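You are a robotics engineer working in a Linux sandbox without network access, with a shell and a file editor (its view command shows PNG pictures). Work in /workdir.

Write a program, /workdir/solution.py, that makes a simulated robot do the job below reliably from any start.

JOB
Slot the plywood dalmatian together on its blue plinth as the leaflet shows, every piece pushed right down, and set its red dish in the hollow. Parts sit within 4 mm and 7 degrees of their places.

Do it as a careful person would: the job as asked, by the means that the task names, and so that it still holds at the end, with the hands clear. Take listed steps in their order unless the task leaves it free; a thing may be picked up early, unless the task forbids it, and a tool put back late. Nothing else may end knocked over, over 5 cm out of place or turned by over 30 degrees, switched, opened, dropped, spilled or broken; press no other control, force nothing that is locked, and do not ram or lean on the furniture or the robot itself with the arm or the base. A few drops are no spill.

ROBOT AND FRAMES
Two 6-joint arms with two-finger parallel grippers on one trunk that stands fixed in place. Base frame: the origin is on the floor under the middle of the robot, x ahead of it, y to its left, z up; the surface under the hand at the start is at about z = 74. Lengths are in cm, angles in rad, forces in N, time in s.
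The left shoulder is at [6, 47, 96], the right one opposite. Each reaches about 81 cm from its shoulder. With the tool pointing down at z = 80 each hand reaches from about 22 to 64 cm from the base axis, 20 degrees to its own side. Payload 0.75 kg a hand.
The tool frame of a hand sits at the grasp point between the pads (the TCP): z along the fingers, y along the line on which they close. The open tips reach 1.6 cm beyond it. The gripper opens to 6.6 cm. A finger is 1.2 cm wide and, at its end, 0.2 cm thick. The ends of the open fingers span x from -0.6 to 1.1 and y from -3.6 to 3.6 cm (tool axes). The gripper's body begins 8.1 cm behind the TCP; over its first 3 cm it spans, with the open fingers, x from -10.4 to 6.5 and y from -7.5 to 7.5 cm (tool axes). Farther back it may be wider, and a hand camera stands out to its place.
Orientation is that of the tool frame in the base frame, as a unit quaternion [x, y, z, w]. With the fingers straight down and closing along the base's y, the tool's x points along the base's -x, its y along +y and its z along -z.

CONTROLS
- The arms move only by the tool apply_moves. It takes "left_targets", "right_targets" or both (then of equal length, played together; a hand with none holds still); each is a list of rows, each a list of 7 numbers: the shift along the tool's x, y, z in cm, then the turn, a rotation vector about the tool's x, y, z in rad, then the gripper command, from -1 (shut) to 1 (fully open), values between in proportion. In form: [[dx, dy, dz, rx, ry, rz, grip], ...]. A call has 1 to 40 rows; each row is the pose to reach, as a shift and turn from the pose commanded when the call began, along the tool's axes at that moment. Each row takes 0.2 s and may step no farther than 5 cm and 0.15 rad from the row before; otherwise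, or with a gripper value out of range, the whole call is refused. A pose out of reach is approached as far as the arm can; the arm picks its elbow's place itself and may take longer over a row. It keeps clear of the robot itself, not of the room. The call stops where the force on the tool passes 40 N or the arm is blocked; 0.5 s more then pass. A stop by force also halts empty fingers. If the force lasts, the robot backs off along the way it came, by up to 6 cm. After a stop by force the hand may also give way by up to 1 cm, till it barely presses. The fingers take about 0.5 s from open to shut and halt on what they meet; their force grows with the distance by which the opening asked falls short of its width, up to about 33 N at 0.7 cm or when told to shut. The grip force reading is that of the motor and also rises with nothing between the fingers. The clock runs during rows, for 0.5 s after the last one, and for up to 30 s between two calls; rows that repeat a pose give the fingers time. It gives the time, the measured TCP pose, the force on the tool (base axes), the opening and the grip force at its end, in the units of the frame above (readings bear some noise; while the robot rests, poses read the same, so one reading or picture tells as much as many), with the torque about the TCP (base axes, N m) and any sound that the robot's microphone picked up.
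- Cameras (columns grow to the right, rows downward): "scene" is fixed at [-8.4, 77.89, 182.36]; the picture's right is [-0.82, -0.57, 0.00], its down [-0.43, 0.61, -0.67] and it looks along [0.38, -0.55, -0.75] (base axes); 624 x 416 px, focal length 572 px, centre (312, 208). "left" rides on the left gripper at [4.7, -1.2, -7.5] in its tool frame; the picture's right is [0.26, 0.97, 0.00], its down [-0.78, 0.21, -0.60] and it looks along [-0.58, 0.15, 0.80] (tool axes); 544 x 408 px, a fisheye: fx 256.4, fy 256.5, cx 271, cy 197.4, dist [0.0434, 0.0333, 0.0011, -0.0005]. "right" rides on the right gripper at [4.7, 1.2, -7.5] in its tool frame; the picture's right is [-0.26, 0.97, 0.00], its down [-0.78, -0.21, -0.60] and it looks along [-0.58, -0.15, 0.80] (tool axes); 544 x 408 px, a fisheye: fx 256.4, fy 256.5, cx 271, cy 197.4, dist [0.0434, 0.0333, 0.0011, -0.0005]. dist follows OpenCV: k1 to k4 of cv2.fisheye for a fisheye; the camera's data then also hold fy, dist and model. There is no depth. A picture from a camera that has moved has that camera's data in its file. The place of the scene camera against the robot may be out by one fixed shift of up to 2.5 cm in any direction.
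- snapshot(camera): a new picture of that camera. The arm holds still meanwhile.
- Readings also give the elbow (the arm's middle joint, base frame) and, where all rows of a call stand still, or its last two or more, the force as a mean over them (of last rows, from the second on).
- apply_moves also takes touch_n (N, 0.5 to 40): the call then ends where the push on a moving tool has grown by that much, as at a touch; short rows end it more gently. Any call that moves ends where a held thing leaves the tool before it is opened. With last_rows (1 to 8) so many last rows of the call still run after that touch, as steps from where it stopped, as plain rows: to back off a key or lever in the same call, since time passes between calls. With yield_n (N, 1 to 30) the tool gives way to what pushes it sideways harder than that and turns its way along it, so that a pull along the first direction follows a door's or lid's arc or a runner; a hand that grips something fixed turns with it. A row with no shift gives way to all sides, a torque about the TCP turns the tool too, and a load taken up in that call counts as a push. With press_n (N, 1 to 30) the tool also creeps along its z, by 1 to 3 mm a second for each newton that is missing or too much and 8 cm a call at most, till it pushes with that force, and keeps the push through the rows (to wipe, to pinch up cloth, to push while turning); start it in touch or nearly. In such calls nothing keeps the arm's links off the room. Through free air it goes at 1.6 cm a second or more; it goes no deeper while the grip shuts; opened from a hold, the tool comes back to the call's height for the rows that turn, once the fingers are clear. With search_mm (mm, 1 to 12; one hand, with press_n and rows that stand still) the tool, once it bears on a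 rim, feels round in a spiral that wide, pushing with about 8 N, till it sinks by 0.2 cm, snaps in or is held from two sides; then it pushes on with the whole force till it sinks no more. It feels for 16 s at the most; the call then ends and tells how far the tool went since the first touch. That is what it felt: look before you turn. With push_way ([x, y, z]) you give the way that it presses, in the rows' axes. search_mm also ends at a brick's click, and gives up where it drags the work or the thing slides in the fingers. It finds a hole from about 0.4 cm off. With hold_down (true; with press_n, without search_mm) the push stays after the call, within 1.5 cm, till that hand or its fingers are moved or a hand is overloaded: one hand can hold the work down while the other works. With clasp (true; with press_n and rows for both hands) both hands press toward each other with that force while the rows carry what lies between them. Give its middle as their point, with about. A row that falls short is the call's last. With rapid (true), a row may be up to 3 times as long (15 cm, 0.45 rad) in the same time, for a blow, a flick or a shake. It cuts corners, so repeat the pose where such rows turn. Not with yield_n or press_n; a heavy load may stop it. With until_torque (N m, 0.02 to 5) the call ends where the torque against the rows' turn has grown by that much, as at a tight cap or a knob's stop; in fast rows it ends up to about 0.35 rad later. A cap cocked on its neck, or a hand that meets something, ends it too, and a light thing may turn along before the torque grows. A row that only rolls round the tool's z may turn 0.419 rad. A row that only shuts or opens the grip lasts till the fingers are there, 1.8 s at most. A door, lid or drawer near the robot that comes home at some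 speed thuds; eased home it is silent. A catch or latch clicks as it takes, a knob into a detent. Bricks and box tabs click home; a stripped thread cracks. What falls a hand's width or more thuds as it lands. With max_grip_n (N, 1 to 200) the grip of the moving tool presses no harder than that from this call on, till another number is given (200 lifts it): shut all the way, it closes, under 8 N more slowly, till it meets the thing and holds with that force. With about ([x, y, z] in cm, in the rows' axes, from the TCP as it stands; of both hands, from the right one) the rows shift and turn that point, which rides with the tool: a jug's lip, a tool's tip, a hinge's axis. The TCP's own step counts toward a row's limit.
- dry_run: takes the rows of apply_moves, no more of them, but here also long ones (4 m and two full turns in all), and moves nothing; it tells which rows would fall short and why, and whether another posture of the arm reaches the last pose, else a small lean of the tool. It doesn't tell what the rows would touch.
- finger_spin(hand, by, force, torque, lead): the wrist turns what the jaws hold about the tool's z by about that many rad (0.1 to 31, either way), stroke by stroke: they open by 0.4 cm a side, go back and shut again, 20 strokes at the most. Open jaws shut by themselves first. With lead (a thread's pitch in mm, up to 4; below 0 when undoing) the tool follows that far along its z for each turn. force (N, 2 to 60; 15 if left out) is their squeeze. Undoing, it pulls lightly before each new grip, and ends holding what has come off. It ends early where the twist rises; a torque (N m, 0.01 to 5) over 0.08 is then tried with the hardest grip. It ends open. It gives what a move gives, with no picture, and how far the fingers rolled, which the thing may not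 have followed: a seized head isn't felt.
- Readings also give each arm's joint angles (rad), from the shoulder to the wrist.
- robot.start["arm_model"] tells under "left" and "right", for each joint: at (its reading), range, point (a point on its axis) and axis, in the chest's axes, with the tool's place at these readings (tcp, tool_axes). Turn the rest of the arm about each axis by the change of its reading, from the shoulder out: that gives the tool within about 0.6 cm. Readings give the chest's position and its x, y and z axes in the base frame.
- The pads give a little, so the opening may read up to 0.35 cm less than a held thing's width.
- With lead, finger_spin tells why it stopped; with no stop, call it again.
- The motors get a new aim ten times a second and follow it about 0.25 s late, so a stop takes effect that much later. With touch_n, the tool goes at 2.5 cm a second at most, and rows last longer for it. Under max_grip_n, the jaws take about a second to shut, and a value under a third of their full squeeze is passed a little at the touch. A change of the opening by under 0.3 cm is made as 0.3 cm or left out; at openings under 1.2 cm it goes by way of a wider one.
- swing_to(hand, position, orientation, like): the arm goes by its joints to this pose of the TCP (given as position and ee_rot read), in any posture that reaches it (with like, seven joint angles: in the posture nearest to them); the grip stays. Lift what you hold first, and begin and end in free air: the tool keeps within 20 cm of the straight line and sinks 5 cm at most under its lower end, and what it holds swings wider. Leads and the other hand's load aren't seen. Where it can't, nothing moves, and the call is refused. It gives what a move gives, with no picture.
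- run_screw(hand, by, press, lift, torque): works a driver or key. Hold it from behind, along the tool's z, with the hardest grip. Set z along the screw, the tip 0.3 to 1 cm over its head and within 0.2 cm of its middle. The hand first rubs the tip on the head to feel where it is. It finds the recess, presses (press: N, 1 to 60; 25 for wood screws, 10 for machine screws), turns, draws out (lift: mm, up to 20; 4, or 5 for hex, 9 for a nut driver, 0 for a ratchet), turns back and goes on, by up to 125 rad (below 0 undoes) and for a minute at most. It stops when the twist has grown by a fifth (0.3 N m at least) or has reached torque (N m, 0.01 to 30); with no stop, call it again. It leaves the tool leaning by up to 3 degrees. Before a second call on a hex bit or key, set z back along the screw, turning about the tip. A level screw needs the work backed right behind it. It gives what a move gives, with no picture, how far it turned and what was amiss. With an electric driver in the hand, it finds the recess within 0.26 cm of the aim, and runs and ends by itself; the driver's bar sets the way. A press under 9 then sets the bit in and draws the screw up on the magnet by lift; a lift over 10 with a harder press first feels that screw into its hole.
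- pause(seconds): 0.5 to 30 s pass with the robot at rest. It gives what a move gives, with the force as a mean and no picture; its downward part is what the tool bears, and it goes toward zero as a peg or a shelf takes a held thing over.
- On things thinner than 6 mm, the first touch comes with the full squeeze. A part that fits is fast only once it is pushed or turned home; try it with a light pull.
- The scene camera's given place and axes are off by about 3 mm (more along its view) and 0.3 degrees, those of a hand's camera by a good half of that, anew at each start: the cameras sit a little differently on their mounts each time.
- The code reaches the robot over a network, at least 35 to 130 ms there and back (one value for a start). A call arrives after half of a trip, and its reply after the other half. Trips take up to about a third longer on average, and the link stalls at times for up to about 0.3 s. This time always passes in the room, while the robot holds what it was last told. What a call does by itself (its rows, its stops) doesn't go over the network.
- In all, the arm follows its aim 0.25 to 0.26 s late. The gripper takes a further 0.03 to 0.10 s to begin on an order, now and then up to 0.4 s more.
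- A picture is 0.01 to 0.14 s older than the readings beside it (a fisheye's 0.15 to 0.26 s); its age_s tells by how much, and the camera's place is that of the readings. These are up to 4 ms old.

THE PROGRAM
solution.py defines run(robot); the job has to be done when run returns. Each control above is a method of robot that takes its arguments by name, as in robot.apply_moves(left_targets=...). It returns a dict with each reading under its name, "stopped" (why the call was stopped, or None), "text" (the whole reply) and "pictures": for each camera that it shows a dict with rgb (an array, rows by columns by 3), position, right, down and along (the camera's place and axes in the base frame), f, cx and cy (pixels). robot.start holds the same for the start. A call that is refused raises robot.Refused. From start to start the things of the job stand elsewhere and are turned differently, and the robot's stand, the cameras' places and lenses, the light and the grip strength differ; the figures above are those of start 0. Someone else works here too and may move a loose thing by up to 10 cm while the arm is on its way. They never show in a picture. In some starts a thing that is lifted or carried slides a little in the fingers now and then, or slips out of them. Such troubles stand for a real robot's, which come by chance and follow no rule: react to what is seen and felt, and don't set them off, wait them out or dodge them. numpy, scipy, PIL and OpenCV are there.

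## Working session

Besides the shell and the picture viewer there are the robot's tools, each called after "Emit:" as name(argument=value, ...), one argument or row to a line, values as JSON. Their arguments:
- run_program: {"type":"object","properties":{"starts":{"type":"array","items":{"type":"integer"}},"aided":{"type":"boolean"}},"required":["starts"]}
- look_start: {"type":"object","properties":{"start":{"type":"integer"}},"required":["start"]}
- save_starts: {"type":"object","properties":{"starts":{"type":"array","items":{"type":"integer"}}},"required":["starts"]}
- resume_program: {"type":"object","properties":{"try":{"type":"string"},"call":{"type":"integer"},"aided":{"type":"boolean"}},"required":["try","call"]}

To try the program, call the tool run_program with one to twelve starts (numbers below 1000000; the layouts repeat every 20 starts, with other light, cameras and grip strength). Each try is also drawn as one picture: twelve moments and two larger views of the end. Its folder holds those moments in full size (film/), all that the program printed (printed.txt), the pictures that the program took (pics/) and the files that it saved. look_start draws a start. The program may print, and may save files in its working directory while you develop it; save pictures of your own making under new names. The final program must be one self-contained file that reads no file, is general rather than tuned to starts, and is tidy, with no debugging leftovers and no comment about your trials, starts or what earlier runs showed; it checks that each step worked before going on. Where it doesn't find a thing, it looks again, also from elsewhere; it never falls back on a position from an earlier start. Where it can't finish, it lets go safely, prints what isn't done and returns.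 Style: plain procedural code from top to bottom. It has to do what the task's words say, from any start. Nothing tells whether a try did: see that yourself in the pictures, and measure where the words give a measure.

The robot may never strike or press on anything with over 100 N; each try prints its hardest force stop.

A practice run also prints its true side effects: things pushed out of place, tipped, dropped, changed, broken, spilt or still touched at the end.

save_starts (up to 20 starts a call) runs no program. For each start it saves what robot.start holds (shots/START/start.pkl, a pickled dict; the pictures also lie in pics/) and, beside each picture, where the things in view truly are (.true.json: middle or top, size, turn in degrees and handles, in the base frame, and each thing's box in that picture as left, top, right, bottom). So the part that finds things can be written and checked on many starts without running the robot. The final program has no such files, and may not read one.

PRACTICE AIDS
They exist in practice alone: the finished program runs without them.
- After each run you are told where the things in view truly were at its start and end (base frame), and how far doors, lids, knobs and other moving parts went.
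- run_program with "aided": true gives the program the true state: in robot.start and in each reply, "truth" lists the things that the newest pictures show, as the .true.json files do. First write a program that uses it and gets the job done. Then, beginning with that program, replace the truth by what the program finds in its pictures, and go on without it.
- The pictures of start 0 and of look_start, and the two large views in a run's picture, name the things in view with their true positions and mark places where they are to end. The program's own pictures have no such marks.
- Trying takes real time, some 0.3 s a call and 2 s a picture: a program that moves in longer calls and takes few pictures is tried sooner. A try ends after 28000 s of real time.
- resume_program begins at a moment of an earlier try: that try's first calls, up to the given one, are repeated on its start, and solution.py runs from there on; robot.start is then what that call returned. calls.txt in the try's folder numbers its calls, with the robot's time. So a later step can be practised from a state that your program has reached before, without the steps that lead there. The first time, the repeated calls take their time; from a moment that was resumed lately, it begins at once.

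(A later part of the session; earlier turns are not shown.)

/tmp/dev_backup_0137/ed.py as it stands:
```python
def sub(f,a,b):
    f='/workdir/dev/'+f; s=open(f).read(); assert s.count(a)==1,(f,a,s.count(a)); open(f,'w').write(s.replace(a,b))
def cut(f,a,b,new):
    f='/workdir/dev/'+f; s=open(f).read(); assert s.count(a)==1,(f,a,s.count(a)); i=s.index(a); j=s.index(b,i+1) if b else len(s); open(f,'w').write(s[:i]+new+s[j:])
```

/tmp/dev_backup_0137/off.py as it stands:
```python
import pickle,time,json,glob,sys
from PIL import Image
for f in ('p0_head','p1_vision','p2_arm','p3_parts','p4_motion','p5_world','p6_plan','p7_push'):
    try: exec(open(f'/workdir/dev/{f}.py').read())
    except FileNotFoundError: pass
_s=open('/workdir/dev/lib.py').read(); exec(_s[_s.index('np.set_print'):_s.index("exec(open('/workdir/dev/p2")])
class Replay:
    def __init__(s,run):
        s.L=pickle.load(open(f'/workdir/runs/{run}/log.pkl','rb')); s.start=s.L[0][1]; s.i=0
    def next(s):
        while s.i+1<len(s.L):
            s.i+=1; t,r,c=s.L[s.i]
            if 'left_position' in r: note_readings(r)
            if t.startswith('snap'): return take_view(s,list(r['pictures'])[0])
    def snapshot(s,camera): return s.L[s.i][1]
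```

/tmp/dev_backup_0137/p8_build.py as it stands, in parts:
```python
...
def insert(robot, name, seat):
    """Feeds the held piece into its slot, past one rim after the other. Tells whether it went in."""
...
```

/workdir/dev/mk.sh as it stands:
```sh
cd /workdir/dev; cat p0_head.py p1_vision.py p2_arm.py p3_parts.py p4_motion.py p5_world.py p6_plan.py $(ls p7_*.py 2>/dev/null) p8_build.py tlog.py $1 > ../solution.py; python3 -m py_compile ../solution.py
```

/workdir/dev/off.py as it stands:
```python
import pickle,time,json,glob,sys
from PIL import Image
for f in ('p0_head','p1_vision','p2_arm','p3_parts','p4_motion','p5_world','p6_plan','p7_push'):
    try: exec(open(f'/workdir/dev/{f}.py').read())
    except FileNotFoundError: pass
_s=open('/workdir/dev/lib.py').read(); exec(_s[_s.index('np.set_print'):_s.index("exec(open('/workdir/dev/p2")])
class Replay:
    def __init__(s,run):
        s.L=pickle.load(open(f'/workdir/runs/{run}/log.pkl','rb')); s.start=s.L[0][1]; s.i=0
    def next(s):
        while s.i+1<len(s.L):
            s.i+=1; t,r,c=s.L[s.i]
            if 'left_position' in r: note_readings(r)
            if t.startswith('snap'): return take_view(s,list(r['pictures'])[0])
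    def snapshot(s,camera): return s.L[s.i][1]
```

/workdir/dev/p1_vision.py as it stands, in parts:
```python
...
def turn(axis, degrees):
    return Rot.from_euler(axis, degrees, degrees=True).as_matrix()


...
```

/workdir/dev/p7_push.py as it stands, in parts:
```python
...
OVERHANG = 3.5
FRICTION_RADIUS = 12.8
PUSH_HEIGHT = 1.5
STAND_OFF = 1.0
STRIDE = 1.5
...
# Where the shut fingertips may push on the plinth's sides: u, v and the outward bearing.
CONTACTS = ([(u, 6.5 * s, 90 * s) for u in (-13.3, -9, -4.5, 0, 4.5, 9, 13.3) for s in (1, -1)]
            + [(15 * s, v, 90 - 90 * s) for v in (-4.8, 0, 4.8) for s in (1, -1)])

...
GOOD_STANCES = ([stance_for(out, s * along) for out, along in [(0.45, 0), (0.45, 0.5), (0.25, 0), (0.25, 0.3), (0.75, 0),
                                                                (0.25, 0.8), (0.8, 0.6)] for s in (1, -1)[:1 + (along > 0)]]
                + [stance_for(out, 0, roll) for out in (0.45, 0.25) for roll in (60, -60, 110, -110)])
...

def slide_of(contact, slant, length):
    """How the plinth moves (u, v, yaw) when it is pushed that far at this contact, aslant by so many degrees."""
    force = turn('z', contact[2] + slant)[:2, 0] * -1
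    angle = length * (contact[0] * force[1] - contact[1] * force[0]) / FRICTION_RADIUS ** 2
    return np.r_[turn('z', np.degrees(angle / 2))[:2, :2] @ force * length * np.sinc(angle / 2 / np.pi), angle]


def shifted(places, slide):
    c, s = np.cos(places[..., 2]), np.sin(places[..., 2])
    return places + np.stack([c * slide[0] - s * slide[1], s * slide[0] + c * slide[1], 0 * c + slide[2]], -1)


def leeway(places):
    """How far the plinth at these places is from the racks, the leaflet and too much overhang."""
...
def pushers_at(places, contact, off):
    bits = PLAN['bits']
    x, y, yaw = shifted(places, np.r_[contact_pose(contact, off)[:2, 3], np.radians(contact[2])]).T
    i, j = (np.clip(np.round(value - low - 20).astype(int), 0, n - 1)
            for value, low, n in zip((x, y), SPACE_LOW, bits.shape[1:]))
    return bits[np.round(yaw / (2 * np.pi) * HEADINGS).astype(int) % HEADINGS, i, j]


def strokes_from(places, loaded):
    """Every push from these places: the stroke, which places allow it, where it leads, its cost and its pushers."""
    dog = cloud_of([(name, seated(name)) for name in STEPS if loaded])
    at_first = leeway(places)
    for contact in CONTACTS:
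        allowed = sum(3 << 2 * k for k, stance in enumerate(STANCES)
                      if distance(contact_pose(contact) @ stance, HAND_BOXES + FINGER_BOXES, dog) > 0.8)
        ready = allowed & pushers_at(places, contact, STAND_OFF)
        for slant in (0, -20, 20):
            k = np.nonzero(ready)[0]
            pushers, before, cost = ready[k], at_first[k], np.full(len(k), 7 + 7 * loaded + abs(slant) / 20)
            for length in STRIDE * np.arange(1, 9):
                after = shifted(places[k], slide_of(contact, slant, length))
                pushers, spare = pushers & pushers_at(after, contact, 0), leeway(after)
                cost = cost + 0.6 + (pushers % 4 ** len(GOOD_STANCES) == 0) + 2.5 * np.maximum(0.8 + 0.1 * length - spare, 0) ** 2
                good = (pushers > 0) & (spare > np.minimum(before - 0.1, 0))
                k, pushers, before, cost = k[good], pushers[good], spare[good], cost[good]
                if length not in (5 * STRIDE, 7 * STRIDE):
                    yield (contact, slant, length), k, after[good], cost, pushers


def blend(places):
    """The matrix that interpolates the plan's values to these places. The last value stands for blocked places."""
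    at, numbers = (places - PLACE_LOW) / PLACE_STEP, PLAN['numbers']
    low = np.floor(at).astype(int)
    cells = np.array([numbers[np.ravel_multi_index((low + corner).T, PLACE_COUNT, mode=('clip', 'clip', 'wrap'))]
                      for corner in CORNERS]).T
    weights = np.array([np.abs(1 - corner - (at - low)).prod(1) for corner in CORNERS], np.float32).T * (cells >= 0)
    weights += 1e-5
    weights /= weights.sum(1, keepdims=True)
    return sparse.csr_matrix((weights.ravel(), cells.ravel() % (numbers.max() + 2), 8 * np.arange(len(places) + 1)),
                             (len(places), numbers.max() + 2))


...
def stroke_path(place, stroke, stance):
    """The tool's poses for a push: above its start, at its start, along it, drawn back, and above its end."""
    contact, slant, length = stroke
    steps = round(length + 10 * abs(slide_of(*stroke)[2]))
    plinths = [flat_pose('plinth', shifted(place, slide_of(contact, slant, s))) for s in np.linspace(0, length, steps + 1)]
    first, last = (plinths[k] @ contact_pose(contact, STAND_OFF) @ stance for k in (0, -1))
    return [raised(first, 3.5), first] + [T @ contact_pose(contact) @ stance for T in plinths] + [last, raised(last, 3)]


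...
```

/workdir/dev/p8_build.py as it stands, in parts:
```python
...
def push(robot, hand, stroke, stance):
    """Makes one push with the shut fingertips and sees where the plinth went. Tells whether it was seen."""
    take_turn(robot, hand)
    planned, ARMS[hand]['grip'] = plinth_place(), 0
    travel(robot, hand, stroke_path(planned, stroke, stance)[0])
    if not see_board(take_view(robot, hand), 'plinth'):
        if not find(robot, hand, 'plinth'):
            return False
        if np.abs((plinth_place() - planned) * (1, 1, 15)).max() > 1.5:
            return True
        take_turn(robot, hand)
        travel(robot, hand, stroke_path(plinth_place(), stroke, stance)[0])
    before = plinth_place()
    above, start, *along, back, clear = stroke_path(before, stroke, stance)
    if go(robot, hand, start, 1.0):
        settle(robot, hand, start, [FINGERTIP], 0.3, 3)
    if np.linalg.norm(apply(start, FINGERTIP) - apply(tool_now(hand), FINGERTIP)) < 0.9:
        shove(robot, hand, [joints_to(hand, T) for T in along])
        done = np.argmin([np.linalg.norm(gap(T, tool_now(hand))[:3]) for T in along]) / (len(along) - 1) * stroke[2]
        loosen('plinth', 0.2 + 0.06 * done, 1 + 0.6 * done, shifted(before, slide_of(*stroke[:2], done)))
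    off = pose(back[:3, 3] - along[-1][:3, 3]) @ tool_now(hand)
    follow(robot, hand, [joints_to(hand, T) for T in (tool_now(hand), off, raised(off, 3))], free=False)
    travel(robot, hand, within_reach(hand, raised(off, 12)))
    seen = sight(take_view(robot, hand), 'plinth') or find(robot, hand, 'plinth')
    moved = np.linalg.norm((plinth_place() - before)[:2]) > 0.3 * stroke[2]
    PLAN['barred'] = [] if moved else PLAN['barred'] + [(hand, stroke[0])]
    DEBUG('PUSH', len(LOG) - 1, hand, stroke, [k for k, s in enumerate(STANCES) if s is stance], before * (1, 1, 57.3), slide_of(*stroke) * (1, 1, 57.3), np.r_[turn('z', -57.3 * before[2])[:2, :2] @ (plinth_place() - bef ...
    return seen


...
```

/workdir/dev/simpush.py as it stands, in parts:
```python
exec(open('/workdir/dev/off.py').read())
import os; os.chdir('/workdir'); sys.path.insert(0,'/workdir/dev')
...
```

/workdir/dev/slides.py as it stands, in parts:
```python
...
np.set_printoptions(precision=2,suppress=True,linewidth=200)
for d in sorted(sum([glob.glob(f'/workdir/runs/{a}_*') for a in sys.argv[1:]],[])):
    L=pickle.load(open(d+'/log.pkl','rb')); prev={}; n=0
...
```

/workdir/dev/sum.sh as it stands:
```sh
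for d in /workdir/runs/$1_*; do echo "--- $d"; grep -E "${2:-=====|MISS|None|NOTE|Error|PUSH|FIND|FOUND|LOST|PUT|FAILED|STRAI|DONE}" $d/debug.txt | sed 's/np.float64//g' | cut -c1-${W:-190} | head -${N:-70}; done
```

View /workdir/runs/020_start19/film.png

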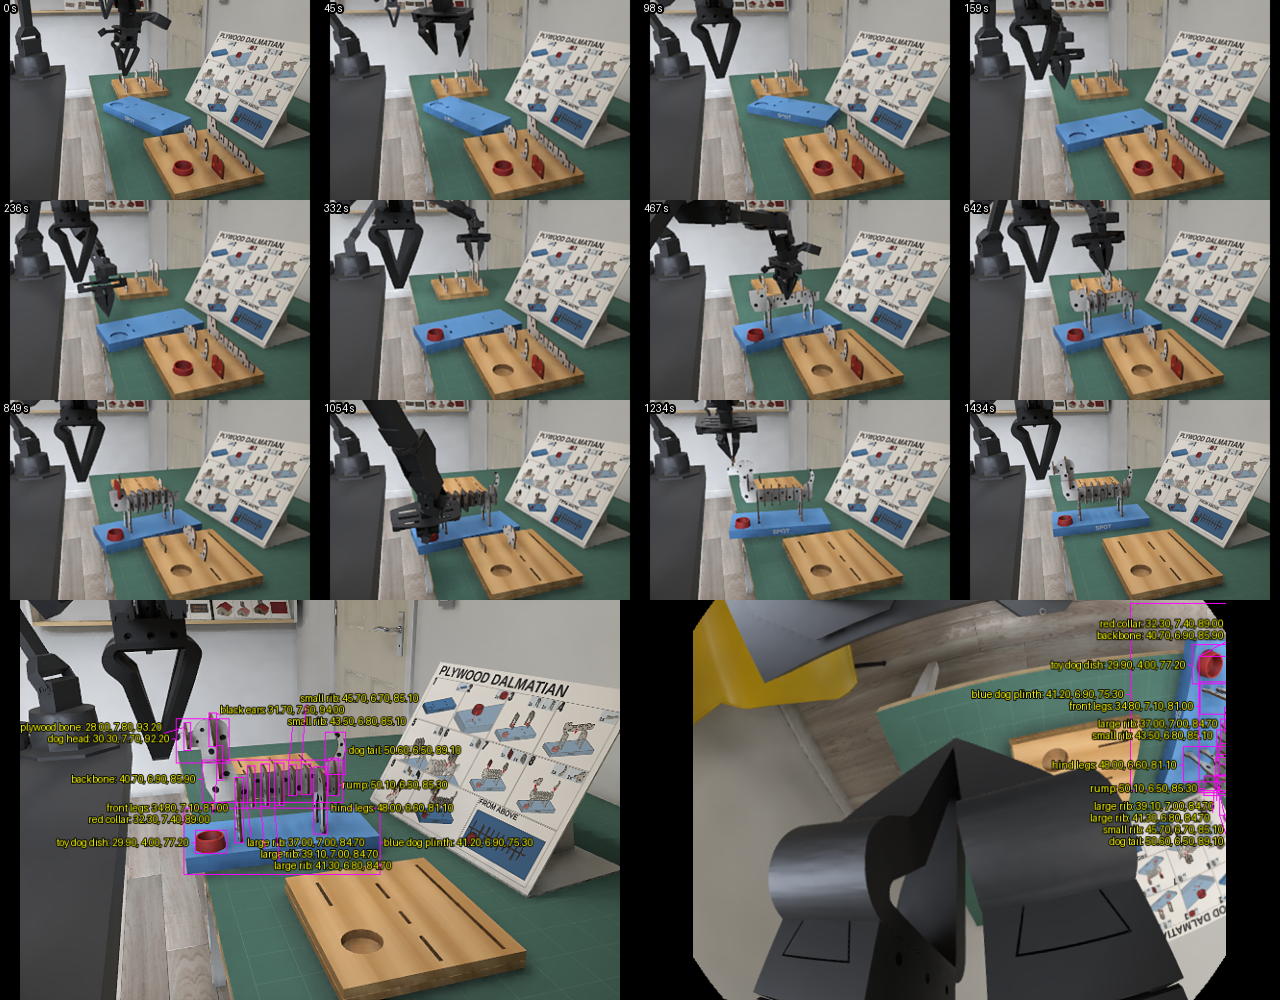

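```bash
cd /workdir; cat dev/simpush.py; cat > dev/pushes.py <<'E'
exec(open('/workdir/dev/off.py').read())
import re
D=[]
for d in sorted(sum([glob.glob(f'/workdir/runs/{a}_*') for a in sys.argv[1:]],[])):
    for l in open(d+'/debug.txt'):
        if l.startswith('PUSH'):
            l=l.replace('np.float64','')
            m=re.match(r'PUSH (\d+) (\w+) (\(.*\)) \[(\d+)\] \[(.*?)\] \[(.*?)\] \[(.*?)\] \[(.*?)\]',l)
            st=eval(m.group(3)); A=lambda s:np.array(s.split(),float)
            D.append((st,int(m.group(4)),A(m.group(5)),A(m.group(6)),A(m.group(7)),A(m.group(8))[0],d[14:],m.group(1)))
rows=[]
for (c,sl,ln),stance,before,pred,got,lee,run,i in D:
    n=-turn('z',c[2])[:2,0]; t=np.array([-n[1],n[0]])
    arm=c[0]*n[1]-c[1]*n[0]; s=np.sign(arm) or np.sign(sl) or 1
    f=lambda x:np.array([(turn('z',-x[2]/2)[:2,:2]@x[:2])@n,s*(turn('z',-x[2]/2)[:2,:2]@x[:2])@t,s*x[2]])
    rows.append((c[2]%180,abs(arm),sl*s,ln,f(pred),f(got),stance,before[2]%180,round(lee,1),run,i))
for r in sorted(rows,key=lambda r:r[:4]): print(r[0],r[1],r[2],r[3],r[4],r[5],'per cm',(r[5]/max(r[5][0],.1))[1:],'st',r[6],'yaw %.0f'%r[7],r[8])
E
python3 dev/pushes.py 018 019 020 | sed 's/np.float64//g'
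```

```text
exec(open('/workdir/dev/off.py').read())
import os; os.chdir('/workdir'); sys.path.insert(0,'/workdir/dev')
from feas import layout
def setup(s):
    for h in HANDS: ARMS[h]={'residue':np.eye(4),'opening':0}
    start_world(); lay=layout(s)
    for b,k in zip(BOARDS,'PLR'): WORLD['x'][BLOCK[b]]=np.array(lay[k])*(1,1,np.pi/180)
    WORLD['known']=set(BOARDS); WORLD['front']=lay['L'][0]-20; WORLD['back']=lay['L'][0]+19.5
if __name__=='__main__':
  rng=np.random.default_rng(0); ims=[]
  for s in map(int,sys.argv[1:]):
    setup(s); t=time.time()
    plan_pushes(list(STEPS)); t1=time.time(); v0=blend(WORLD['x'][None,24:27])@PLAN['before']['dish']
    hand=None; P=WORLD['x'][24:27].copy(); o=[]
    im=np.full((300,400,3),255,np.uint8); px=lambda p:np.round(np.c_[200-(p[:,1]-5)*4,300-(p[:,0]-10)*4]).astype(np.int32)
    def box(T,k,c,w=1): cv2.polylines(im,[px(apply(T,np.c_[SHAPES[k]['outline'],np.zeros(4)]))],True,c,w); cv2.circle(im,tuple(px(apply(T,[(-11,-3,0)]))[0]),2,c,-1)
    for r in RACKS: box(board_pose(r),'rack',(150,100,0),2)
    for x in (WORLD['front'],WORLD['back']): cv2.polylines(im,[px(np.array([(x,-50),(x,60)]))],False,(0,150,0))
    box(board_pose('plinth'),'plinth',(255,0,0),2); l0=leeway(P[None])[0]; worst=9
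    st={}
    for name in STEPS:
      for n in range(30):
        r=next_push(name,hand)
        if r is None: break
        hand,stroke,stance=r; P=WORLD['x'][24:27]; path=stroke_path(P,stroke,stance)
        sl=slide_of(*stroke)*(1+rng.normal(size=3)*[.05,.05,.2]); WORLD['x'][24:27]=shifted(P,sl); worst=min(worst,leeway(WORLD['x'][None,24:27])[0])
        o.append((f'[{name}]' if n==0 and name!='dish' else '')+f'{hand[0]}{stroke[2]:g}'); box(board_pose('plinth'),'plinth',(180,180,180)); cv2.polylines(im,[px(np.array([apply(T,FINGERTIP) for T in path]))],False,(255,0,255) if hand=='left' else (0,0,0),2)
      B=board_pose('plinth'); w=best_way(name)
      st[name]=w and round(float(min(w['reach'],spare_reach(hand_for(name),B@raised(w['seat']@w['grip'],JOINTS[kind_of(name)][1][0]+1.2)))),1)
      if n: box(B,'plinth',(0,0,255),2)
    cv2.putText(im,str(s),(5,20),0,.7,(0,0,0),2); ims.append(im)
    print(s,f'{t1-t:.0f}+{time.time()-t1:.0f}s',v0.round(),'lee',round(l0,1),round(worst,1),len(o),' '.join(o),WORLD['x'][24:27]*[1,1,57.3],sorted(st.items(),key=lambda i:i[1] or -1)[:3],flush=True)
  montage(ims,5)
0 0.0 0 1.5 [1.5 0.  0. ] [ 1.69 -0.16 -0.44] per cm [-0.1  -0.26] st 0 yaw 76 0.1
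0 0.0 0 4.5 [4.5 0.  0. ] [-0.01 -0.03  0.03] per cm [-0.3  0.3] st 0 yaw 84 0.7
0 0.0 0 9.0 [9. 0. 0.] [8.87 0.21 0.38] per cm [0.02 0.04] st 7 yaw 30 1.1
0 0.0 20 6.0 [  5.63   2.05 -10.77] [ 6.11 -0.16 -6.09] per cm [-0.03 -1.  ] st 0 yaw 86 -0.6
0 1.83697019872103e-15 -20.0 4.5 [ 4.22 -1.54  8.07] [ 4.1  -0.84  4.55] per cm [-0.21  1.11] st 26 yaw 43 2.5
0 1.83697019872103e-15 -20.0 9.0 [ 8.43 -3.06 16.15] [ 8.75 -0.92  9.41] per cm [-0.11  1.07] st 3 yaw 69 0.5
0 1.83697019872103e-15 0.0 1.5 [1.5 0.  0. ] [ 1.45 -0.08  0.28] per cm [-0.06  0.19] st 4 yaw 45 2.0
0 4.799999999999998 -20.0 3.0 [ 2.81 -1.02 10.12] [ 2.6  -0.57  6.39] per cm [-0.22  2.46] st 20 yaw 19 0.6
0 4.799999999999998 -20.0 3.0 [ 2.81 -1.02 10.12] [ 1.97 -1.15  7.94] per cm [-0.58  4.04] st 26 yaw 0 1.8
0 4.799999999999998 -20.0 6.0 [ 5.61 -2.04 20.23] [ 1.81 -0.65  5.53] per cm [-0.36  3.05] st 20 yaw 34 0.6
0 4.799999999999998 -20.0 6.0 [ 5.61 -2.04 20.23] [ 3.15 -0.69  8.79] per cm [-0.22  2.79] st 20 yaw 28 2.7
0 4.799999999999998 -20.0 9.0 [ 8.35 -3.04 30.35] [ 3.51 -1.33 11.27] per cm [-0.38  3.21] st 23 yaw 45 0.2
0 4.799999999999998 -20.0 12.0 [11.04 -4.02 40.46] [ 0.26 -0.12  1.11] per cm [-0.47  4.29] st 26 yaw 46 2.3
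0 4.799999999999998 -20.0 12.0 [11.04 -4.02 40.46] [ 5.81 -1.25 18.02] per cm [-0.22  3.1 ] st 26 yaw 46 1.9
0 4.799999999999998 -0.0 4.5 [4.5  0.   7.55] [4.48 0.3  5.99] per cm [0.07 1.34] st 7 yaw 29 0.9
0 4.799999999999998 20.0 1.5 [ 1.41  0.51 -0.33] [1.6  0.41 1.8 ] per cm [0.26 1.13] st 1 yaw 80 -0.3
0 4.8 -20.0 1.5 [ 1.41 -0.51  5.06] [ 0.88 -0.24  2.87] per cm [-0.27  3.25] st 7 yaw 9 0.2
0 4.8 -20.0 1.5 [ 1.41 -0.51  5.06] [ 1.31 -0.07  3.44] per cm [-0.05  2.63] st 22 yaw 180 0.9
0 4.8 -20.0 1.5 [ 1.41 -0.51  5.06] [ 2.15 -0.02  3.84] per cm [-0.01  1.79] st 0 yaw 52 2.1
0 4.8 -20.0 3.0 [ 2.81 -1.02 10.12] [ 2.61 -0.35  7.13] per cm [-0.14  2.73] st 20 yaw 2 0.5
0 4.8 -20.0 4.5 [ 4.21 -1.53 15.17] [ 3.95 -1.26 10.91] per cm [-0.32  2.76] st 23 yaw 8 2.0
0 4.8 0.0 1.5 [ 1.5  -0.    2.52] [1.2  0.12 2.28] per cm [0.1 1.9] st 7 yaw 7 0.4
0 4.8 0.0 1.5 [ 1.5  -0.    2.52] [ 1.54 -0.12  2.93] per cm [-0.08  1.91] st 4 yaw 84 1.0
0 4.8 -0.0 1.5 [ 1.5  -0.    2.52] [ 1.49 -0.03  1.82] per cm [-0.02  1.22] st 1 yaw 172 1.4
0 4.8 -0.0 1.5 [ 1.5  -0.    2.52] [ 1.92 -0.14  3.32] per cm [-0.07  1.73] st 0 yaw 89 0.4
0 4.8 -0.0 3.0 [ 3.   -0.    5.04] [3.69 0.04 5.34] per cm [0.01 1.45] st 6 yaw 90 1.2
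0 4.8 -0.0 4.5 [4.5  0.   7.55] [ 5.02 -0.08  8.19] per cm [-0.02  1.63] st 1 yaw 63 2.0
0 4.8 0.0 6.0 [ 5.99  0.   10.07] [5.17 0.54 7.32] per cm [0.1  1.42] st 26 yaw 9 1.8
0 4.8 0.0 6.0 [ 5.99  0.   10.07] [5.31 0.6  7.74] per cm [0.11 1.46] st 26 yaw 9 1.7
0 4.8 20.0 1.5 [ 1.41  0.51 -0.33] [0.99 0.36 0.37] per cm [0.36 0.37] st 23 yaw 10 0.3
0 4.8 20.0 3.0 [ 2.81  1.03 -0.65] [2.98 0.05 3.46] per cm [0.02 1.16] st 0 yaw 63 0.2
0 4.8 20.0 3.0 [ 2.81  1.03 -0.65] [2.91 0.12 3.59] per cm [0.04 1.24] st 6 yaw 87 0.4
0 4.8 20.0 4.5 [ 4.23  1.54 -0.98] [-0.   -0.04  0.05] per cm [-0.4  0.5] st 0 yaw 63 0.3
0 4.800000000000002 -20.0 1.5 [ 1.41 -0.51  5.06] [ 2.06 -0.17  3.98] per cm [-0.08  1.94] st 0 yaw 59 0.4
0 4.800000000000002 -20.0 1.5 [ 1.41 -0.51  5.06] [ 1.43 -0.24  3.88] per cm [-0.17  2.71] st 3 yaw 65 1.1
0 4.800000000000002 -20.0 3.0 [ 2.81 -1.02 10.12] [ 3.27 -0.47  7.88] per cm [-0.14  2.41] st 3 yaw 55 0.9
0 4.800000000000002 -20.0 4.5 [ 4.21 -1.53 15.17] [ 4.24 -0.39 10.29] per cm [-0.09  2.43] st 22 yaw 48 1.0
0 4.800000000000002 20.0 1.5 [ 1.41  0.51 -0.33] [0.5  0.08 0.58] per cm [0.15 1.16] st 20 yaw 0 1.2
90 1.4432899320127035e-15 -20.0 1.5 [ 1.4  -0.51  1.17] [0.86 0.05 1.54] per cm [0.06 1.79] st 2 yaw 35 1.7
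90 1.4432899320127035e-15 -20.0 3.0 [ 2.82 -1.03  2.33] [ 3.33 -0.01  0.51] per cm [-0.    0.15] st 6 yaw 178 0.5
90 1.4432899320127035e-15 -20.0 9.0 [ 8.45 -3.07  7.  ] [ 8.39 -1.13  7.52] per cm [-0.13  0.9 ] st 3 yaw 163 1.4
90 1.4432899320127035e-15 -0.0 3.0 [3. 0. 0.] [ 3.68  0.47 -0.04] per cm [ 0.13 -0.01] st 3 yaw 24 4.3
90 1.4432899320127035e-15 -0.0 4.5 [4.5 0.  0. ] [ 4.64  0.04 -0.17] per cm [ 0.01 -0.04] st 3 yaw 8 4.9
90 1.4432899320127035e-15 20.0 1.5 [ 1.4   0.51 -1.17] [ 1.14 -0.02 -1.78] per cm [-0.02 -1.56] st 8 yaw 66 1.8
90 1.4432899320127035e-15 20.0 6.0 [ 5.64  2.05 -4.66] [ 5.82  1.15 -3.94] per cm [ 0.2  -0.68] st 8 yaw 32 1.9
90 4.499999999999998 -20.0 1.5 [ 1.41 -0.51  3.38] [ 1.59 -0.16  3.72] per cm [-0.1   2.35] st 0 yaw 178 1.5
90 4.499999999999998 -20.0 1.5 [ 1.41 -0.51  3.38] [ 1.6  -0.04  3.24] per cm [-0.02  2.03] st 0 yaw 178 0.8
90 4.499999999999998 -20.0 3.0 [ 2.81 -1.03  6.77] [ 2.65 -0.48  5.78] per cm [-0.18  2.18] st 13 yaw 171 0.3
90 4.499999999999998 0.0 9.0 [ 8.98  0.   14.16] [ 9.16 -0.29 17.49] per cm [-0.03  1.91] st 0 yaw 150 4.8
90 4.499999999999998 20.0 1.5 [1.4  0.52 1.05] [ 1.48 -0.12  2.08] per cm [-0.08  1.41] st 3 yaw 78 0.4
90 4.500000000000002 -0.0 3.0 [ 3.   -0.    4.72] [ 3.3  -0.32  6.09] per cm [-0.1   1.85] st 0 yaw 4 1.6
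90 4.500000000000002 -0.0 3.0 [ 3.   -0.    4.72] [2.57 0.01 6.89] per cm [0.   2.68] st 0 yaw 154 1.1
90 4.500000000000002 0.0 3.0 [ 3.   -0.    4.72] [ 3.18 -0.39  7.52] per cm [-0.12  2.36] st 6 yaw 178 -0.3
90 4.500000000000002 0.0 6.0 [ 5.99 -0.    9.44] [ 5.42 -0.26  9.65] per cm [-0.05  1.78] st 8 yaw 39 1.0
90 4.500000000000002 20.0 1.5 [1.4  0.52 1.05] [1.86 0.05 3.77] per cm [0.03 2.02] st 0 yaw 2 1.6
90 4.500000000000002 20.0 1.5 [1.4  0.52 1.05] [0.89 0.26 3.49] per cm [0.3  3.93] st 13 yaw 180 -0.3
90 4.500000000000002 20.0 3.0 [2.82 1.03 2.1 ] [ 2.62 -0.37  1.86] per cm [-0.14  0.71] st 13 yaw 173 -0.7
90 8.999999999999998 20.0 4.5 [4.23 1.53 9.81] [ 4.01  0.21 10.94] per cm [0.05 2.73] st 8 yaw 24 2.4
90 8.999999999999998 20.0 4.5 [4.23 1.53 9.81] [ 3.88  0.23 11.61] per cm [0.06 2.99] st 5 yaw 18 1.9
90 8.999999999999998 20.0 6.0 [ 5.63  2.05 13.08] [ 5.73  0.03 19.33] per cm [0.01 3.38] st 6 yaw 17 2.5
90 8.999999999999998 20.0 12.0 [11.18  4.07 26.16] [11.3  -0.13 35.73] per cm [-0.01  3.16] st 6 yaw 34 3.8
90 9.000000000000002 -20.0 1.5 [ 1.41 -0.51  5.6 ] [1.81 0.1  5.04] per cm [0.06 2.79] st 8 yaw 4 0.6
90 9.000000000000002 -20.0 1.5 [ 1.41 -0.51  5.6 ] [ 1.44 -0.07  4.58] per cm [-0.05  3.18] st 8 yaw 3 0.6
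90 9.000000000000002 -20.0 1.5 [ 1.41 -0.51  5.6 ] [1.43 0.22 5.58] per cm [0.15 3.9 ] st 0 yaw 10 1.6
90 9.000000000000002 -20.0 3.0 [ 2.81 -1.02 11.21] [ 3.08  0.01 11.1 ] per cm [0.   3.61] st 0 yaw 138 1.0
90 9.000000000000002 -20.0 3.0 [ 2.81 -1.02 11.21] [ 3.05  0.01 11.59] per cm [0.  3.8] st 0 yaw 178 0.7
90 9.000000000000002 -20.0 3.0 [ 2.81 -1.02 11.21] [ 3.05  0.05 11.35] per cm [0.02 3.72] st 0 yaw 178 0.8
90 9.000000000000002 -20.0 4.5 [ 4.21 -1.53 16.81] [ 4.85 -0.73 14.66] per cm [-0.15  3.03] st 2 yaw 170 1.4
90 9.000000000000002 -20.0 4.5 [ 4.21 -1.53 16.81] [ 4.16  0.06 15.47] per cm [0.01 3.72] st 0 yaw 2 0.1
90 9.000000000000002 -20.0 6.0 [ 5.6  -2.04 22.41] [ 5.77 -0.68 19.82] per cm [-0.12  3.44] st 2 yaw 162 0.7
90 9.000000000000002 -20.0 9.0 [ 8.34 -3.03 33.62] [ 8.34 -0.95 32.91] per cm [-0.11  3.95] st 2 yaw 147 0.2
90 9.000000000000002 -20.0 9.0 [ 8.34 -3.03 33.62] [ 8.19  0.21 31.26] per cm [0.03 3.82] st 0 yaw 169 1.4
90 9.000000000000002 -20.0 9.0 [ 8.34 -3.03 33.62] [ 8.49 -1.01 32.47] per cm [-0.12  3.83] st 3 yaw 155 3.1
90 9.000000000000002 -20.0 9.0 [ 8.34 -3.03 33.62] [ 8.74 -2.04 31.01] per cm [-0.23  3.55] st 7 yaw 120 1.9
90 9.000000000000002 -20.0 12.0 [10.99 -4.   44.82] [10.59 -1.26 42.21] per cm [-0.12  3.99] st 3 yaw 120 2.5
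90 9.000000000000002 -0.0 1.5 [ 1.5  -0.    4.72] [1.59 0.1  5.58] per cm [0.06 3.52] st 0 yaw 4 1.9
90 9.000000000000002 -0.0 3.0 [3.   0.   9.44] [ 2.92 -0.82 11.77] per cm [-0.28  4.03] st 6 yaw 10 0.3
90 9.000000000000002 -0.0 6.0 [ 5.97  0.   18.89] [ 6.28 -0.44 17.5 ] per cm [-0.07  2.79] st 7 yaw 115 0.9
90 9.000000000000002 0.0 9.0 [ 8.91 -0.   28.33] [ 8.32  0.16 30.12] per cm [0.02 3.62] st 3 yaw 88 2.1
90 9.000000000000002 0.0 9.0 [ 8.91 -0.   28.33] [ 8.2   0.28 29.75] per cm [0.03 3.63] st 3 yaw 140 2.6
90 9.000000000000002 0.0 12.0 [11.78 -0.   37.77] [11.59 -0.79 41.15] per cm [-0.07  3.55] st 3 yaw 137 1.8
90 9.000000000000002 20.0 1.5 [1.41 0.51 3.27] [ 1.31 -0.28  6.53] per cm [-0.22  5.  ] st 6 yaw 176 -0.3
90 9.000000000000002 20.0 3.0 [2.81 1.02 6.54] [2.43 0.02 9.81] per cm [0.01 4.04] st 6 yaw 3 -0.6
90 13.299999999999999 -20.0 1.5 [ 1.41 -0.52  7.72] [1.63 0.06 6.05] per cm [0.04 3.72] st 1 yaw 10 1.2
90 13.299999999999999 -20.0 1.5 [ 1.41 -0.52  7.72] [ 1.98 -0.1   7.13] per cm [-0.05  3.61] st 2 yaw 8 1.5
90 13.299999999999999 -20.0 3.0 [ 2.81 -1.03 15.45] [ 3.34 -0.01 14.79] per cm [-0.    4.43] st 0 yaw 82 2.4
90 13.299999999999999 -20.0 4.5 [ 4.2  -1.52 23.17] [ 4.99 -0.44 21.97] per cm [-0.09  4.4 ] st 2 yaw 118 2.6
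90 13.299999999999999 -20.0 6.0 [ 5.57 -2.03 30.89] [ 6.59 -0.93 27.71] per cm [-0.14  4.21] st 0 yaw 92 0.0
90 13.299999999999999 -20.0 6.0 [ 5.57 -2.03 30.89] [ 6.2   0.66 26.28] per cm [0.11 4.24] st 0 yaw 34 2.0
90 13.299999999999999 -0.0 1.5 [ 1.5  -0.    6.98] [ 1.87 -0.1   7.47] per cm [-0.05  4.  ] st 3 yaw 127 0.5
90 13.299999999999999 -0.0 3.0 [ 2.99 -0.   13.95] [ 3.39  0.05 12.49] per cm [0.02 3.69] st 1 yaw 23 0.8
90 13.299999999999999 0.0 3.0 [ 2.99 -0.   13.95] [ 3.45  0.2  15.08] per cm [0.06 4.38] st 0 yaw 88 1.5
90 13.299999999999999 0.0 3.0 [ 2.99 -0.   13.95] [ 3.41  0.43 15.15] per cm [0.13 4.45] st 7 yaw 28 3.0
90 13.299999999999999 -0.0 3.0 [ 2.99 -0.   13.95] [ 3.63  0.36 14.97] per cm [0.1  4.13] st 21 yaw 49 2.6
90 13.299999999999999 0.0 3.0 [ 2.99 -0.   13.95] [ 3.29  0.25 14.76] per cm [0.08 4.49] st 0 yaw 82 3.4
90 13.299999999999999 0.0 4.5 [ 4.47 -0.   20.93] [ 4.87 -0.18 19.25] per cm [-0.04  3.95] st 2 yaw 117 1.4
90 13.299999999999999 -0.0 9.0 [ 8.8  -0.   41.86] [ 9.59  0.69 39.51] per cm [0.07 4.12] st 0 yaw 19 2.1
90 13.299999999999999 0.0 12.0 [11.53  0.   55.82] [12.88 -0.42 52.63] per cm [-0.03  4.09] st 19 yaw 49 0.8
90 13.300000000000002 -20.0 1.5 [ 1.41 -0.52  7.72] [1.39 0.04 5.73] per cm [0.03 4.11] st 23 yaw 78 0.5
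90 13.300000000000002 -20.0 1.5 [ 1.41 -0.52  7.72] [1.77 0.06 7.88] per cm [0.03 4.46] st 0 yaw 16 2.8
90 13.300000000000002 -20.0 1.5 [ 1.41 -0.52  7.72] [ 1.72 -0.16  8.1 ] per cm [-0.09  4.7 ] st 2 yaw 174 1.5
90 13.300000000000002 -20.0 1.5 [ 1.41 -0.52  7.72] [ 1.53 -0.09  7.73] per cm [-0.06  5.06] st 8 yaw 2 0.8
90 13.300000000000002 -20.0 4.5 [ 4.2  -1.52 23.17] [ 4.84 -0.68 22.1 ] per cm [-0.14  4.57] st 5 yaw 128 0.4
90 13.300000000000002 -20.0 4.5 [ 4.2  -1.52 23.17] [ 4.72 -0.76 21.88] per cm [-0.16  4.63] st 2 yaw 152 1.3
90 13.300000000000002 -20.0 6.0 [ 5.57 -2.03 30.89] [ 6.2  -0.34 27.63] per cm [-0.05  4.46] st 25 yaw 102 0.8
90 13.300000000000002 -20.0 9.0 [ 8.22 -3.   46.34] [ 6.61 -0.1  32.48] per cm [-0.02  4.91] st 18 yaw 121 -0.1
90 13.300000000000002 -20.0 9.0 [ 8.22 -3.   46.34] [ 9.05 -0.78 39.83] per cm [-0.09  4.4 ] st 3 yaw 129 0.0
90 13.300000000000002 -20.0 9.0 [ 8.22 -3.   46.34] [ 6.99 -0.56 32.07] per cm [-0.08  4.59] st 25 yaw 96 1.1
90 13.300000000000002 -20.0 9.0 [ 8.22 -3.   46.34] [ 6.87  0.11 27.95] per cm [0.02 4.07] st 0 yaw 168 4.7
90 13.300000000000002 -20.0 12.0 [10.74 -3.91 61.78] [ 8.   -0.18 36.34] per cm [-0.02  4.54] st 18 yaw 127 1.5
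90 13.300000000000002 -20.0 12.0 [10.74 -3.91 61.78] [ 8.46 -0.79 37.52] per cm [-0.09  4.43] st 16 yaw 115 1.1
90 13.300000000000002 0.0 4.5 [ 4.47 -0.   20.93] [ 4.47  0.4  18.42] per cm [0.09 4.12] st 22 yaw 103 1.6
90 13.300000000000002 0.0 4.5 [ 4.47 -0.   20.93] [ 4.35  0.1  18.12] per cm [0.02 4.17] st 25 yaw 96 2.6
90 13.300000000000002 -0.0 4.5 [ 4.47 -0.   20.93] [ 4.63 -0.44 20.92] per cm [-0.09  4.52] st 7 yaw 136 1.3
90 13.300000000000002 -0.0 9.0 [ 8.8  -0.   41.86] [10.14  0.35 43.55] per cm [0.03 4.29] st 23 yaw 170 1.7
90 13.300000000000002 20.0 1.5 [1.41 0.51 5.39] [ 1.31 -0.45  5.98] per cm [-0.34  4.57] st 6 yaw 6 -0.2
90 13.300000000000002 20.0 3.0 [ 2.82  1.02 10.78] [ 2.82  0.08 12.5 ] per cm [0.03 4.44] st 0 yaw 13 1.3
90 13.300000000000002 20.0 6.0 [ 5.6   2.04 21.56] [ 5.77  0.05 23.51] per cm [0.01 4.07] st 1 yaw 160 2.6
```

```bash
cd /workdir; nproc; free -g | head -2; cp -r dev /tmp/dev_020; python3 - <<'E'
import sys; sys.path.insert(0,'/workdir/dev')
from ed import *
sub('p7_push.py',"FRICTION_RADIUS = 12.8\n","")
sub('p7_push.py',"""CONTACTS = ([(u, 6.5 * s, 90 * s) for u in (-13.3, -9, -4.5, 0, 4.5, 9, 13.3) for s in (1, -1)]
            + [(15 * s, v, 90 - 90 * s) for v in (-4.8, 0, 4.8) for s in (1, -1)])""",
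"""CONTACTS = ([(u, 6.5 * s, 90 * s) for u in (-13.3, -10, -7, -4.5, -2, 0, 2, 4.5, 7, 10, 13.3) for s in (1, -1)]
            + [(15 * s, v, 90 - 90 * s) for v in (-5.2, -2.6, 0, 2.6, 5.2) for s in (1, -1)])""")
cut('p7_push.py',"def slide_of(","def shifted(",'''def slide_of(contact, length):
    """How the plinth moves (u, v, yaw) when it is pushed that far at this contact."""
    u, v, bearing = contact
    force = -turn('z', bearing)[:2, 0]
    angle = length * (0.089 if bearing % 180 else 0.07) * np.tanh((u * force[1] - v * force[0]) / 11)
    return np.r_[turn('z', np.degrees(angle / 2))[:2, :2] @ force * length * np.sinc(angle / 2 / np.pi), angle]


''')
cut('p7_push.py',"        ready = allowed & pushers_at","def blend(",'''        pushers = allowed & pushers_at(places, contact, STAND_OFF)
        k = np.nonzero(pushers)[0]
        pushers, before, cost = pushers[k], at_first[k], np.full(len(k), 8.0 + 7 * loaded)
        for length in STRIDE * np.arange(1, 9):
            after = shifted(places[k], slide_of(contact, length))
            pushers, spare = pushers & pushers_at(after, contact, 0), leeway(after)
            cost = cost + 0.6 + (pushers % 4 ** len(GOOD_STANCES) == 0) + 2.5 * np.maximum(0.8 + 0.1 * length - spare, 0) ** 2
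            good = (pushers > 0) & (spare > np.minimum(before - 0.1, 0))
            k, pushers, before, cost = k[good], pushers[good], spare[good], cost[good]
            yield (contact, length), k, after[good], cost, pushers


''')
sub('p7_push.py',"contact, slant, length = stroke","contact, length = stroke")
sub('p7_push.py',"slide_of(contact, slant, s)","slide_of(contact, s)")
sub('p8_build.py',"* stroke[2]\n        loosen","* stroke[1]\n        loosen")
sub('p8_build.py',"slide_of(*stroke[:2], done)","slide_of(stroke[0], done)")
sub('p8_build.py',"0.3 * stroke[2]","0.3 * stroke[1]")
sub('simpush.py',"{stroke[2]:g}","{stroke[1]:g}")
sub('simpush.py',"sl=slide_of(*stroke)*(1+rng.normal(size=3)*[.05,.05,.2])","sl=slide_of(stroke[0],stroke[1]+0.15+0.3*rng.normal())*(1+rng.normal(size=3)*[0,0,.1])+rng.normal(size=3)*[.04,.04,.003]*stroke[1]")
E
time (seq 0 19 | OMP_NUM_THREADS=1 xargs -P 4 -n 1 python3 dev/simpush.py 2>&1 | sort -n | sed 's/np.float64//g')
```

```text
2
               total        used        free      shared  buff/cache   available
Mem:               3           0           2           0           1           3
0 28+18s [122.] lee 3.0 0.4 6 r10.5 l9 l3 l4.5 l9 [head]r4.5 [  28.32    7.09 -273.9 ] [('tail', 4.4), ('backbone', 5.1), ('ears', 6.1)]
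1 26+17s [107.] lee 1.9 -0.0 5 l7.5 l7.5 l10.5 l6 r1.5 [32.41  1.12 10.88] [('tail', 3.4), ('backbone', 4.6), ('head', 5.1)]
2 28+18s [169.] lee 3.0 0.8 5 l9 r7.5 l10.5 r6 [tail]l10.5 [45.67 -9.07 12.39] [('tail', 3.3), ('backbone', 3.8), ('ears', 5.6)]
3 24+17s [72.] lee 1.2 1.0 2 r4.5 l9 [32.71 -0.05 35.71] [('tail', 4.2), ('backbone', 8.9), ('ears', 9.3)]
4 28+16s [142.] lee 2.2 0.7 4 l1.5 l10.5 l3 l12 [36.72 -2.58 11.85] [('backbone', 3.9), ('tail', 4.2), ('head', 5.3)]
5 28+16s [75.] lee 3.8 0.9 2 l6 [tail]l6 [38.6  -5.78 -0.01] [('backbone', 5.5), ('tail', 5.6), ('head', 6.7)]
6 27+17s [118.] lee 4.4 0.9 5 r10.5 l9 l6 l3 [ears]r4.5 [  28.93    7.18 -276.17] [('tail', 3.6), ('backbone', 4.9), ('head', 5.7)]
7 30+16s [94.] lee 2.3 1.1 3 l7.5 r3 l6 [37.41 -1.75 28.82] [('tail', 3.1), ('head', 5.5), ('backbone', 6.1)]
8 24+16s [84.] lee 3.2 0.8 3 r4.5 l9 l1.5 [29.9  1.5 56. ] [('tail', 4.1), ('backbone', 5.0), ('head', 6.2)]
9 24+16s [89.] lee 1.6 0.3 4 r4.5 l10.5 l3 l4.5 [33.14 -0.62  1.46] [('tail', 4.5), ('head', 5.2), ('backbone', 5.6)]
10 23+16s [144.] lee 3.4 0.1 5 l4.5 l1.5 r1.5 l4.5 l1.5 [36.11 -0.09  9.89] [('tail', 2.6), ('backbone', 4.7), ('head', 5.6)]
11 25+16s [197.] lee 2.2 0.2 6 l9 l3 r3 l3 l3 l1.5 [  36.25    3.82 -177.37] [('dish', 1.6), ('head', 3.3), ('bone', 3.6)]
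12 24+21s [400.] lee 3.2 -0.3 13 r1.5 r6 r4.5 r1.5 l9 r3 l6 l6 l1.5 [hind legs]r7.5 [collar]l7.5 [rump]r4.5 [tail]l9 [ 38.99  -7.76 -87.32] [('backbone', 0.9), ('rump', 2.9), ('hind legs', 3.5)]
13 26+16s [86.] lee 2.8 1.2 4 l10.5 l9 l9 l7.5 [33.07 -1.28 16.41] [('tail', 5.1), ('backbone', 6.5), ('head', 7.5)]
14 25+15s [96.] lee 4.2 1.0 3 r3 l9 l6 [37.98 -3.39 24.55] [('tail', 4.1), ('backbone', 4.4), ('rump', 5.9)]
15 23+15s [147.] lee 2.8 -0.6 5 l10.5 l4.5 l12 l3 r1.5 [32.58  4.01  6.44] [('tail', 0.9), ('backbone', 3.9), ('head', 4.9)]
16 27+17s [183.] lee 3.6 0.6 10 r6 l6 l4.5 r3 l6 l1.5 l1.5 l1.5 r9 r3 [36.15  1.14 75.57] [('tail', 1.5), ('backbone', 4.9), ('ears', 5.4)]
17 28+16s [225.] lee 2.4 -0.5 9 r9 l9 l7.5 l1.5 l6 l10.5 l1.5 l4.5 [ears]r10.5 [  34.86   12.56 -264.58] [('tail', 1.8), ('backbone', 3.1), ('head', 5.7)]
18 22+16s [86.] lee 2.1 0.3 4 l7.5 l7.5 l9 l6 [32.47 -1.71 10.62] [('tail', 5.7), ('backbone', 6.2), ('head', 7.1)]
19 24+18s [277.] lee 2.2 0.1 19 r3 l7.5 l3 l6 l1.5 r3 r3 l1.5 l1.5 l4.5 r7.5 r3 l4.5 l3 r1.5 r3 l3 l3 [backbone]l6 [40.69 -0.9   5.85] [('tail', 0.7), ('backbone', 1.1), ('head', 4.3)]
real	3m37.920s
user	7m9.975s
sys	0m2.729s
```

```bash
cd /workdir; for d in runs/019_* runs/020_*; do echo "== $d"; sed -n '/===== dish/,/##### front/p' $d/debug.txt | grep -E "settled|MISS|press|relaxed|placed|STRAI" | python3 -c "
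import sys,re,numpy as np
o=[]
for l in sys.stdin:
    m=re.search(r'\[\[(.*?)\]\]',l)
    if l.startswith('placed'): o.append('placed '+l[l.rindex('['):].strip())
    elif m and not l.startswith('STR'):
        v=np.array(m.group(1).split(),float).reshape(-1,3); o.append(l.split()[0][:3]+'(%.2f %.2f %.2f|%.2f)'%(*v.mean(0),np.ptp(v[:,2])))
    else: o.append(l.strip()[:9])
print(' '.join(o))
"; done
```

```text
== runs/019_start11
set(-0.01 -0.14 1.27|0.02) MISS 0.56 set(0.01 0.07 0.76|0.02) MISS 0.39 set(0.03 0.02 0.78|0.01) MISS 0.58 set(-0.01 -0.01 0.98|0.02) pre(-0.14 -0.10 -0.11|0.01) rel(-0.12 -0.08 -0.09|0.01) placed [ 0.   -0.02 -0.06  0.91  0.2   0.  ]
== runs/019_start15
set(0.02 -0.04 0.83|0.02) pre(-0.01 0.02 -0.07|0.01) rel(0.02 0.04 -0.06|0.02) placed [ 0.05 -0.01 -0.06 -0.3   0.56 -0.  ]
== runs/019_start5
set(0.02 -0.07 0.91|0.02) pre(0.07 0.22 -0.19|0.03) rel(0.06 0.03 -0.20|0.03) placed [ 0.04 -0.02 -0.09 -1.03  0.71 -0.  ]
== runs/020_start0
placed [-0.07 -0.28 -0.84 -6.18  1.69  0.  ] placed [-0.01 -0.37 -0.56 -0.86  1.79  0.  ] placed [-0.22 -0.28 -0.28  2.39 -2.58  0.  ] placed [ 0.   -0.42 -0.8  -0.52  4.11  0.  ] placed [-0.01 -0.26 -0.65 -3.1   2.83 -0.  ] placed [-0.16 -0.23 -0.43 -1.42 -1.71 -0.  ] placed [-0.07  0.52 -0.72 -1.48 -8.73  0.  ] placed [ 0.    0.42 -0.53 -2.06 -2.93  0.  ] placed [ 0.24  0.24 -0.33 -0.19  2.7   0.  ] placed [-0.33 -0.43 -0.74 -1.19 -9.58  0.  ] placed [ 0.03 -0.41 -0.56  1.94  4.25 -0.  ] placed [-0.08 -0.25 -0.31  1.69 -0.43 -0.  ]
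== runs/020_start1
set(0.05 0.00 0.94|0.02) MISS 0.54 set(-0.10 -0.03 0.89|0.01) MISS 0.55 set(0.04 -0.08 0.79|0.03) MISS 0.58 set(-0.04 0.01 1.12|0.01) MISS 0.44 set(0.01 0.02 0.76|0.01) pre(-0.06 0.12 0.15|0.04) rel(-0.07 0.11 0.17|0.03) placed [ 0.02 -0.03 -0.05  0.52 -0.18  0.  ]
== runs/020_start12
set(0.10 0.14 0.95|0.02) pre(-0.16 0.05 -0.16|0.03) rel(-0.08 0.06 -0.15|0.02) placed [-0.02  0.   -0.11 -0.89  0.34 -0.  ]
== runs/020_start17
set(-0.05 -0.01 0.90|0.03) pre(0.12 -0.11 -0.28|0.01) rel(0.09 -0.04 -0.08|0.02) placed [-0.03  0.   -0.1  -1.72  0.54  0.  ]
== runs/020_start19
set(-0.05 -0.07 0.86|0.05) MISS 0.51 set(-0.06 -0.03 0.84|0.01) pre(0.05 0.10 -0.08|0.03) rel(-0.03 0.03 -0.08|0.01) placed [-0.04 -0.03 -0.11 -0.93 -0.21 -0.  ]
== runs/020_start2
set(-0.08 0.02 0.85|0.01) pre(0.20 0.06 -0.17|0.01) rel(0.09 -0.01 0.13|0.04) placed [ 0.01  0.03 -0.15 -1.26  0.59  0.  ]
== runs/020_start3
set(0.00 -0.03 0.96|0.06) MISS 0.51 set(-0.08 -0.05 0.75|0.01) pre(0.01 0.04 -0.07|0.02) rel(0.02 0.04 -0.05|0.01) placed [-0.   -0.03 -0.02  0.09 -1.05  0.  ]
== runs/020_start4
set(0.04 -0.03 1.06|0.02) MISS 0.58 set(-0.11 -0.01 0.91|0.02) MISS 0.60 set(0.08 -0.08 1.00|0.02) MISS 0.62 set(0.06 -0.02 0.95|0.01) MISS 0.64 set(0.06 -0.03 0.90|0.04) MISS 0.71 set(0.03 0.04 1.11|0.00) MISS 0.73 set(-0.03 0.08 1.14|0.03) MISS 0.69 set(0.12 -0.02 1.10|0.01) MISS 0.73 set(-0.03 -0.08 1.07|0.03) MISS 0.71 set(-0.09 -0.03 1.04|0.01) MISS 0.51 set(0.09 0.03 0.85|0.01) MISS 0.71 set(0.04 -0.06 1.10|0.01) MISS 0.63 set(0.04 0.05 1.00|0.01) MISS 0.40 set(-0.02 0.02 0.83|0.03) pre(-0.15 0.33 0.05|0.07) rel(-0.21 0.20 0.06|0.04) placed [-0.05  0.02 -0.11 -1.12  0.23  0.  ]
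== runs/020_start6
set(-0.06 -0.01 0.98|0.03) pre(0.08 -0.22 -0.20|0.01) rel(0.03 -0.12 -0.18|0.02) placed [ 0.04 -0.03 -0.16 -0.8  -0.44 -0.  ]
```

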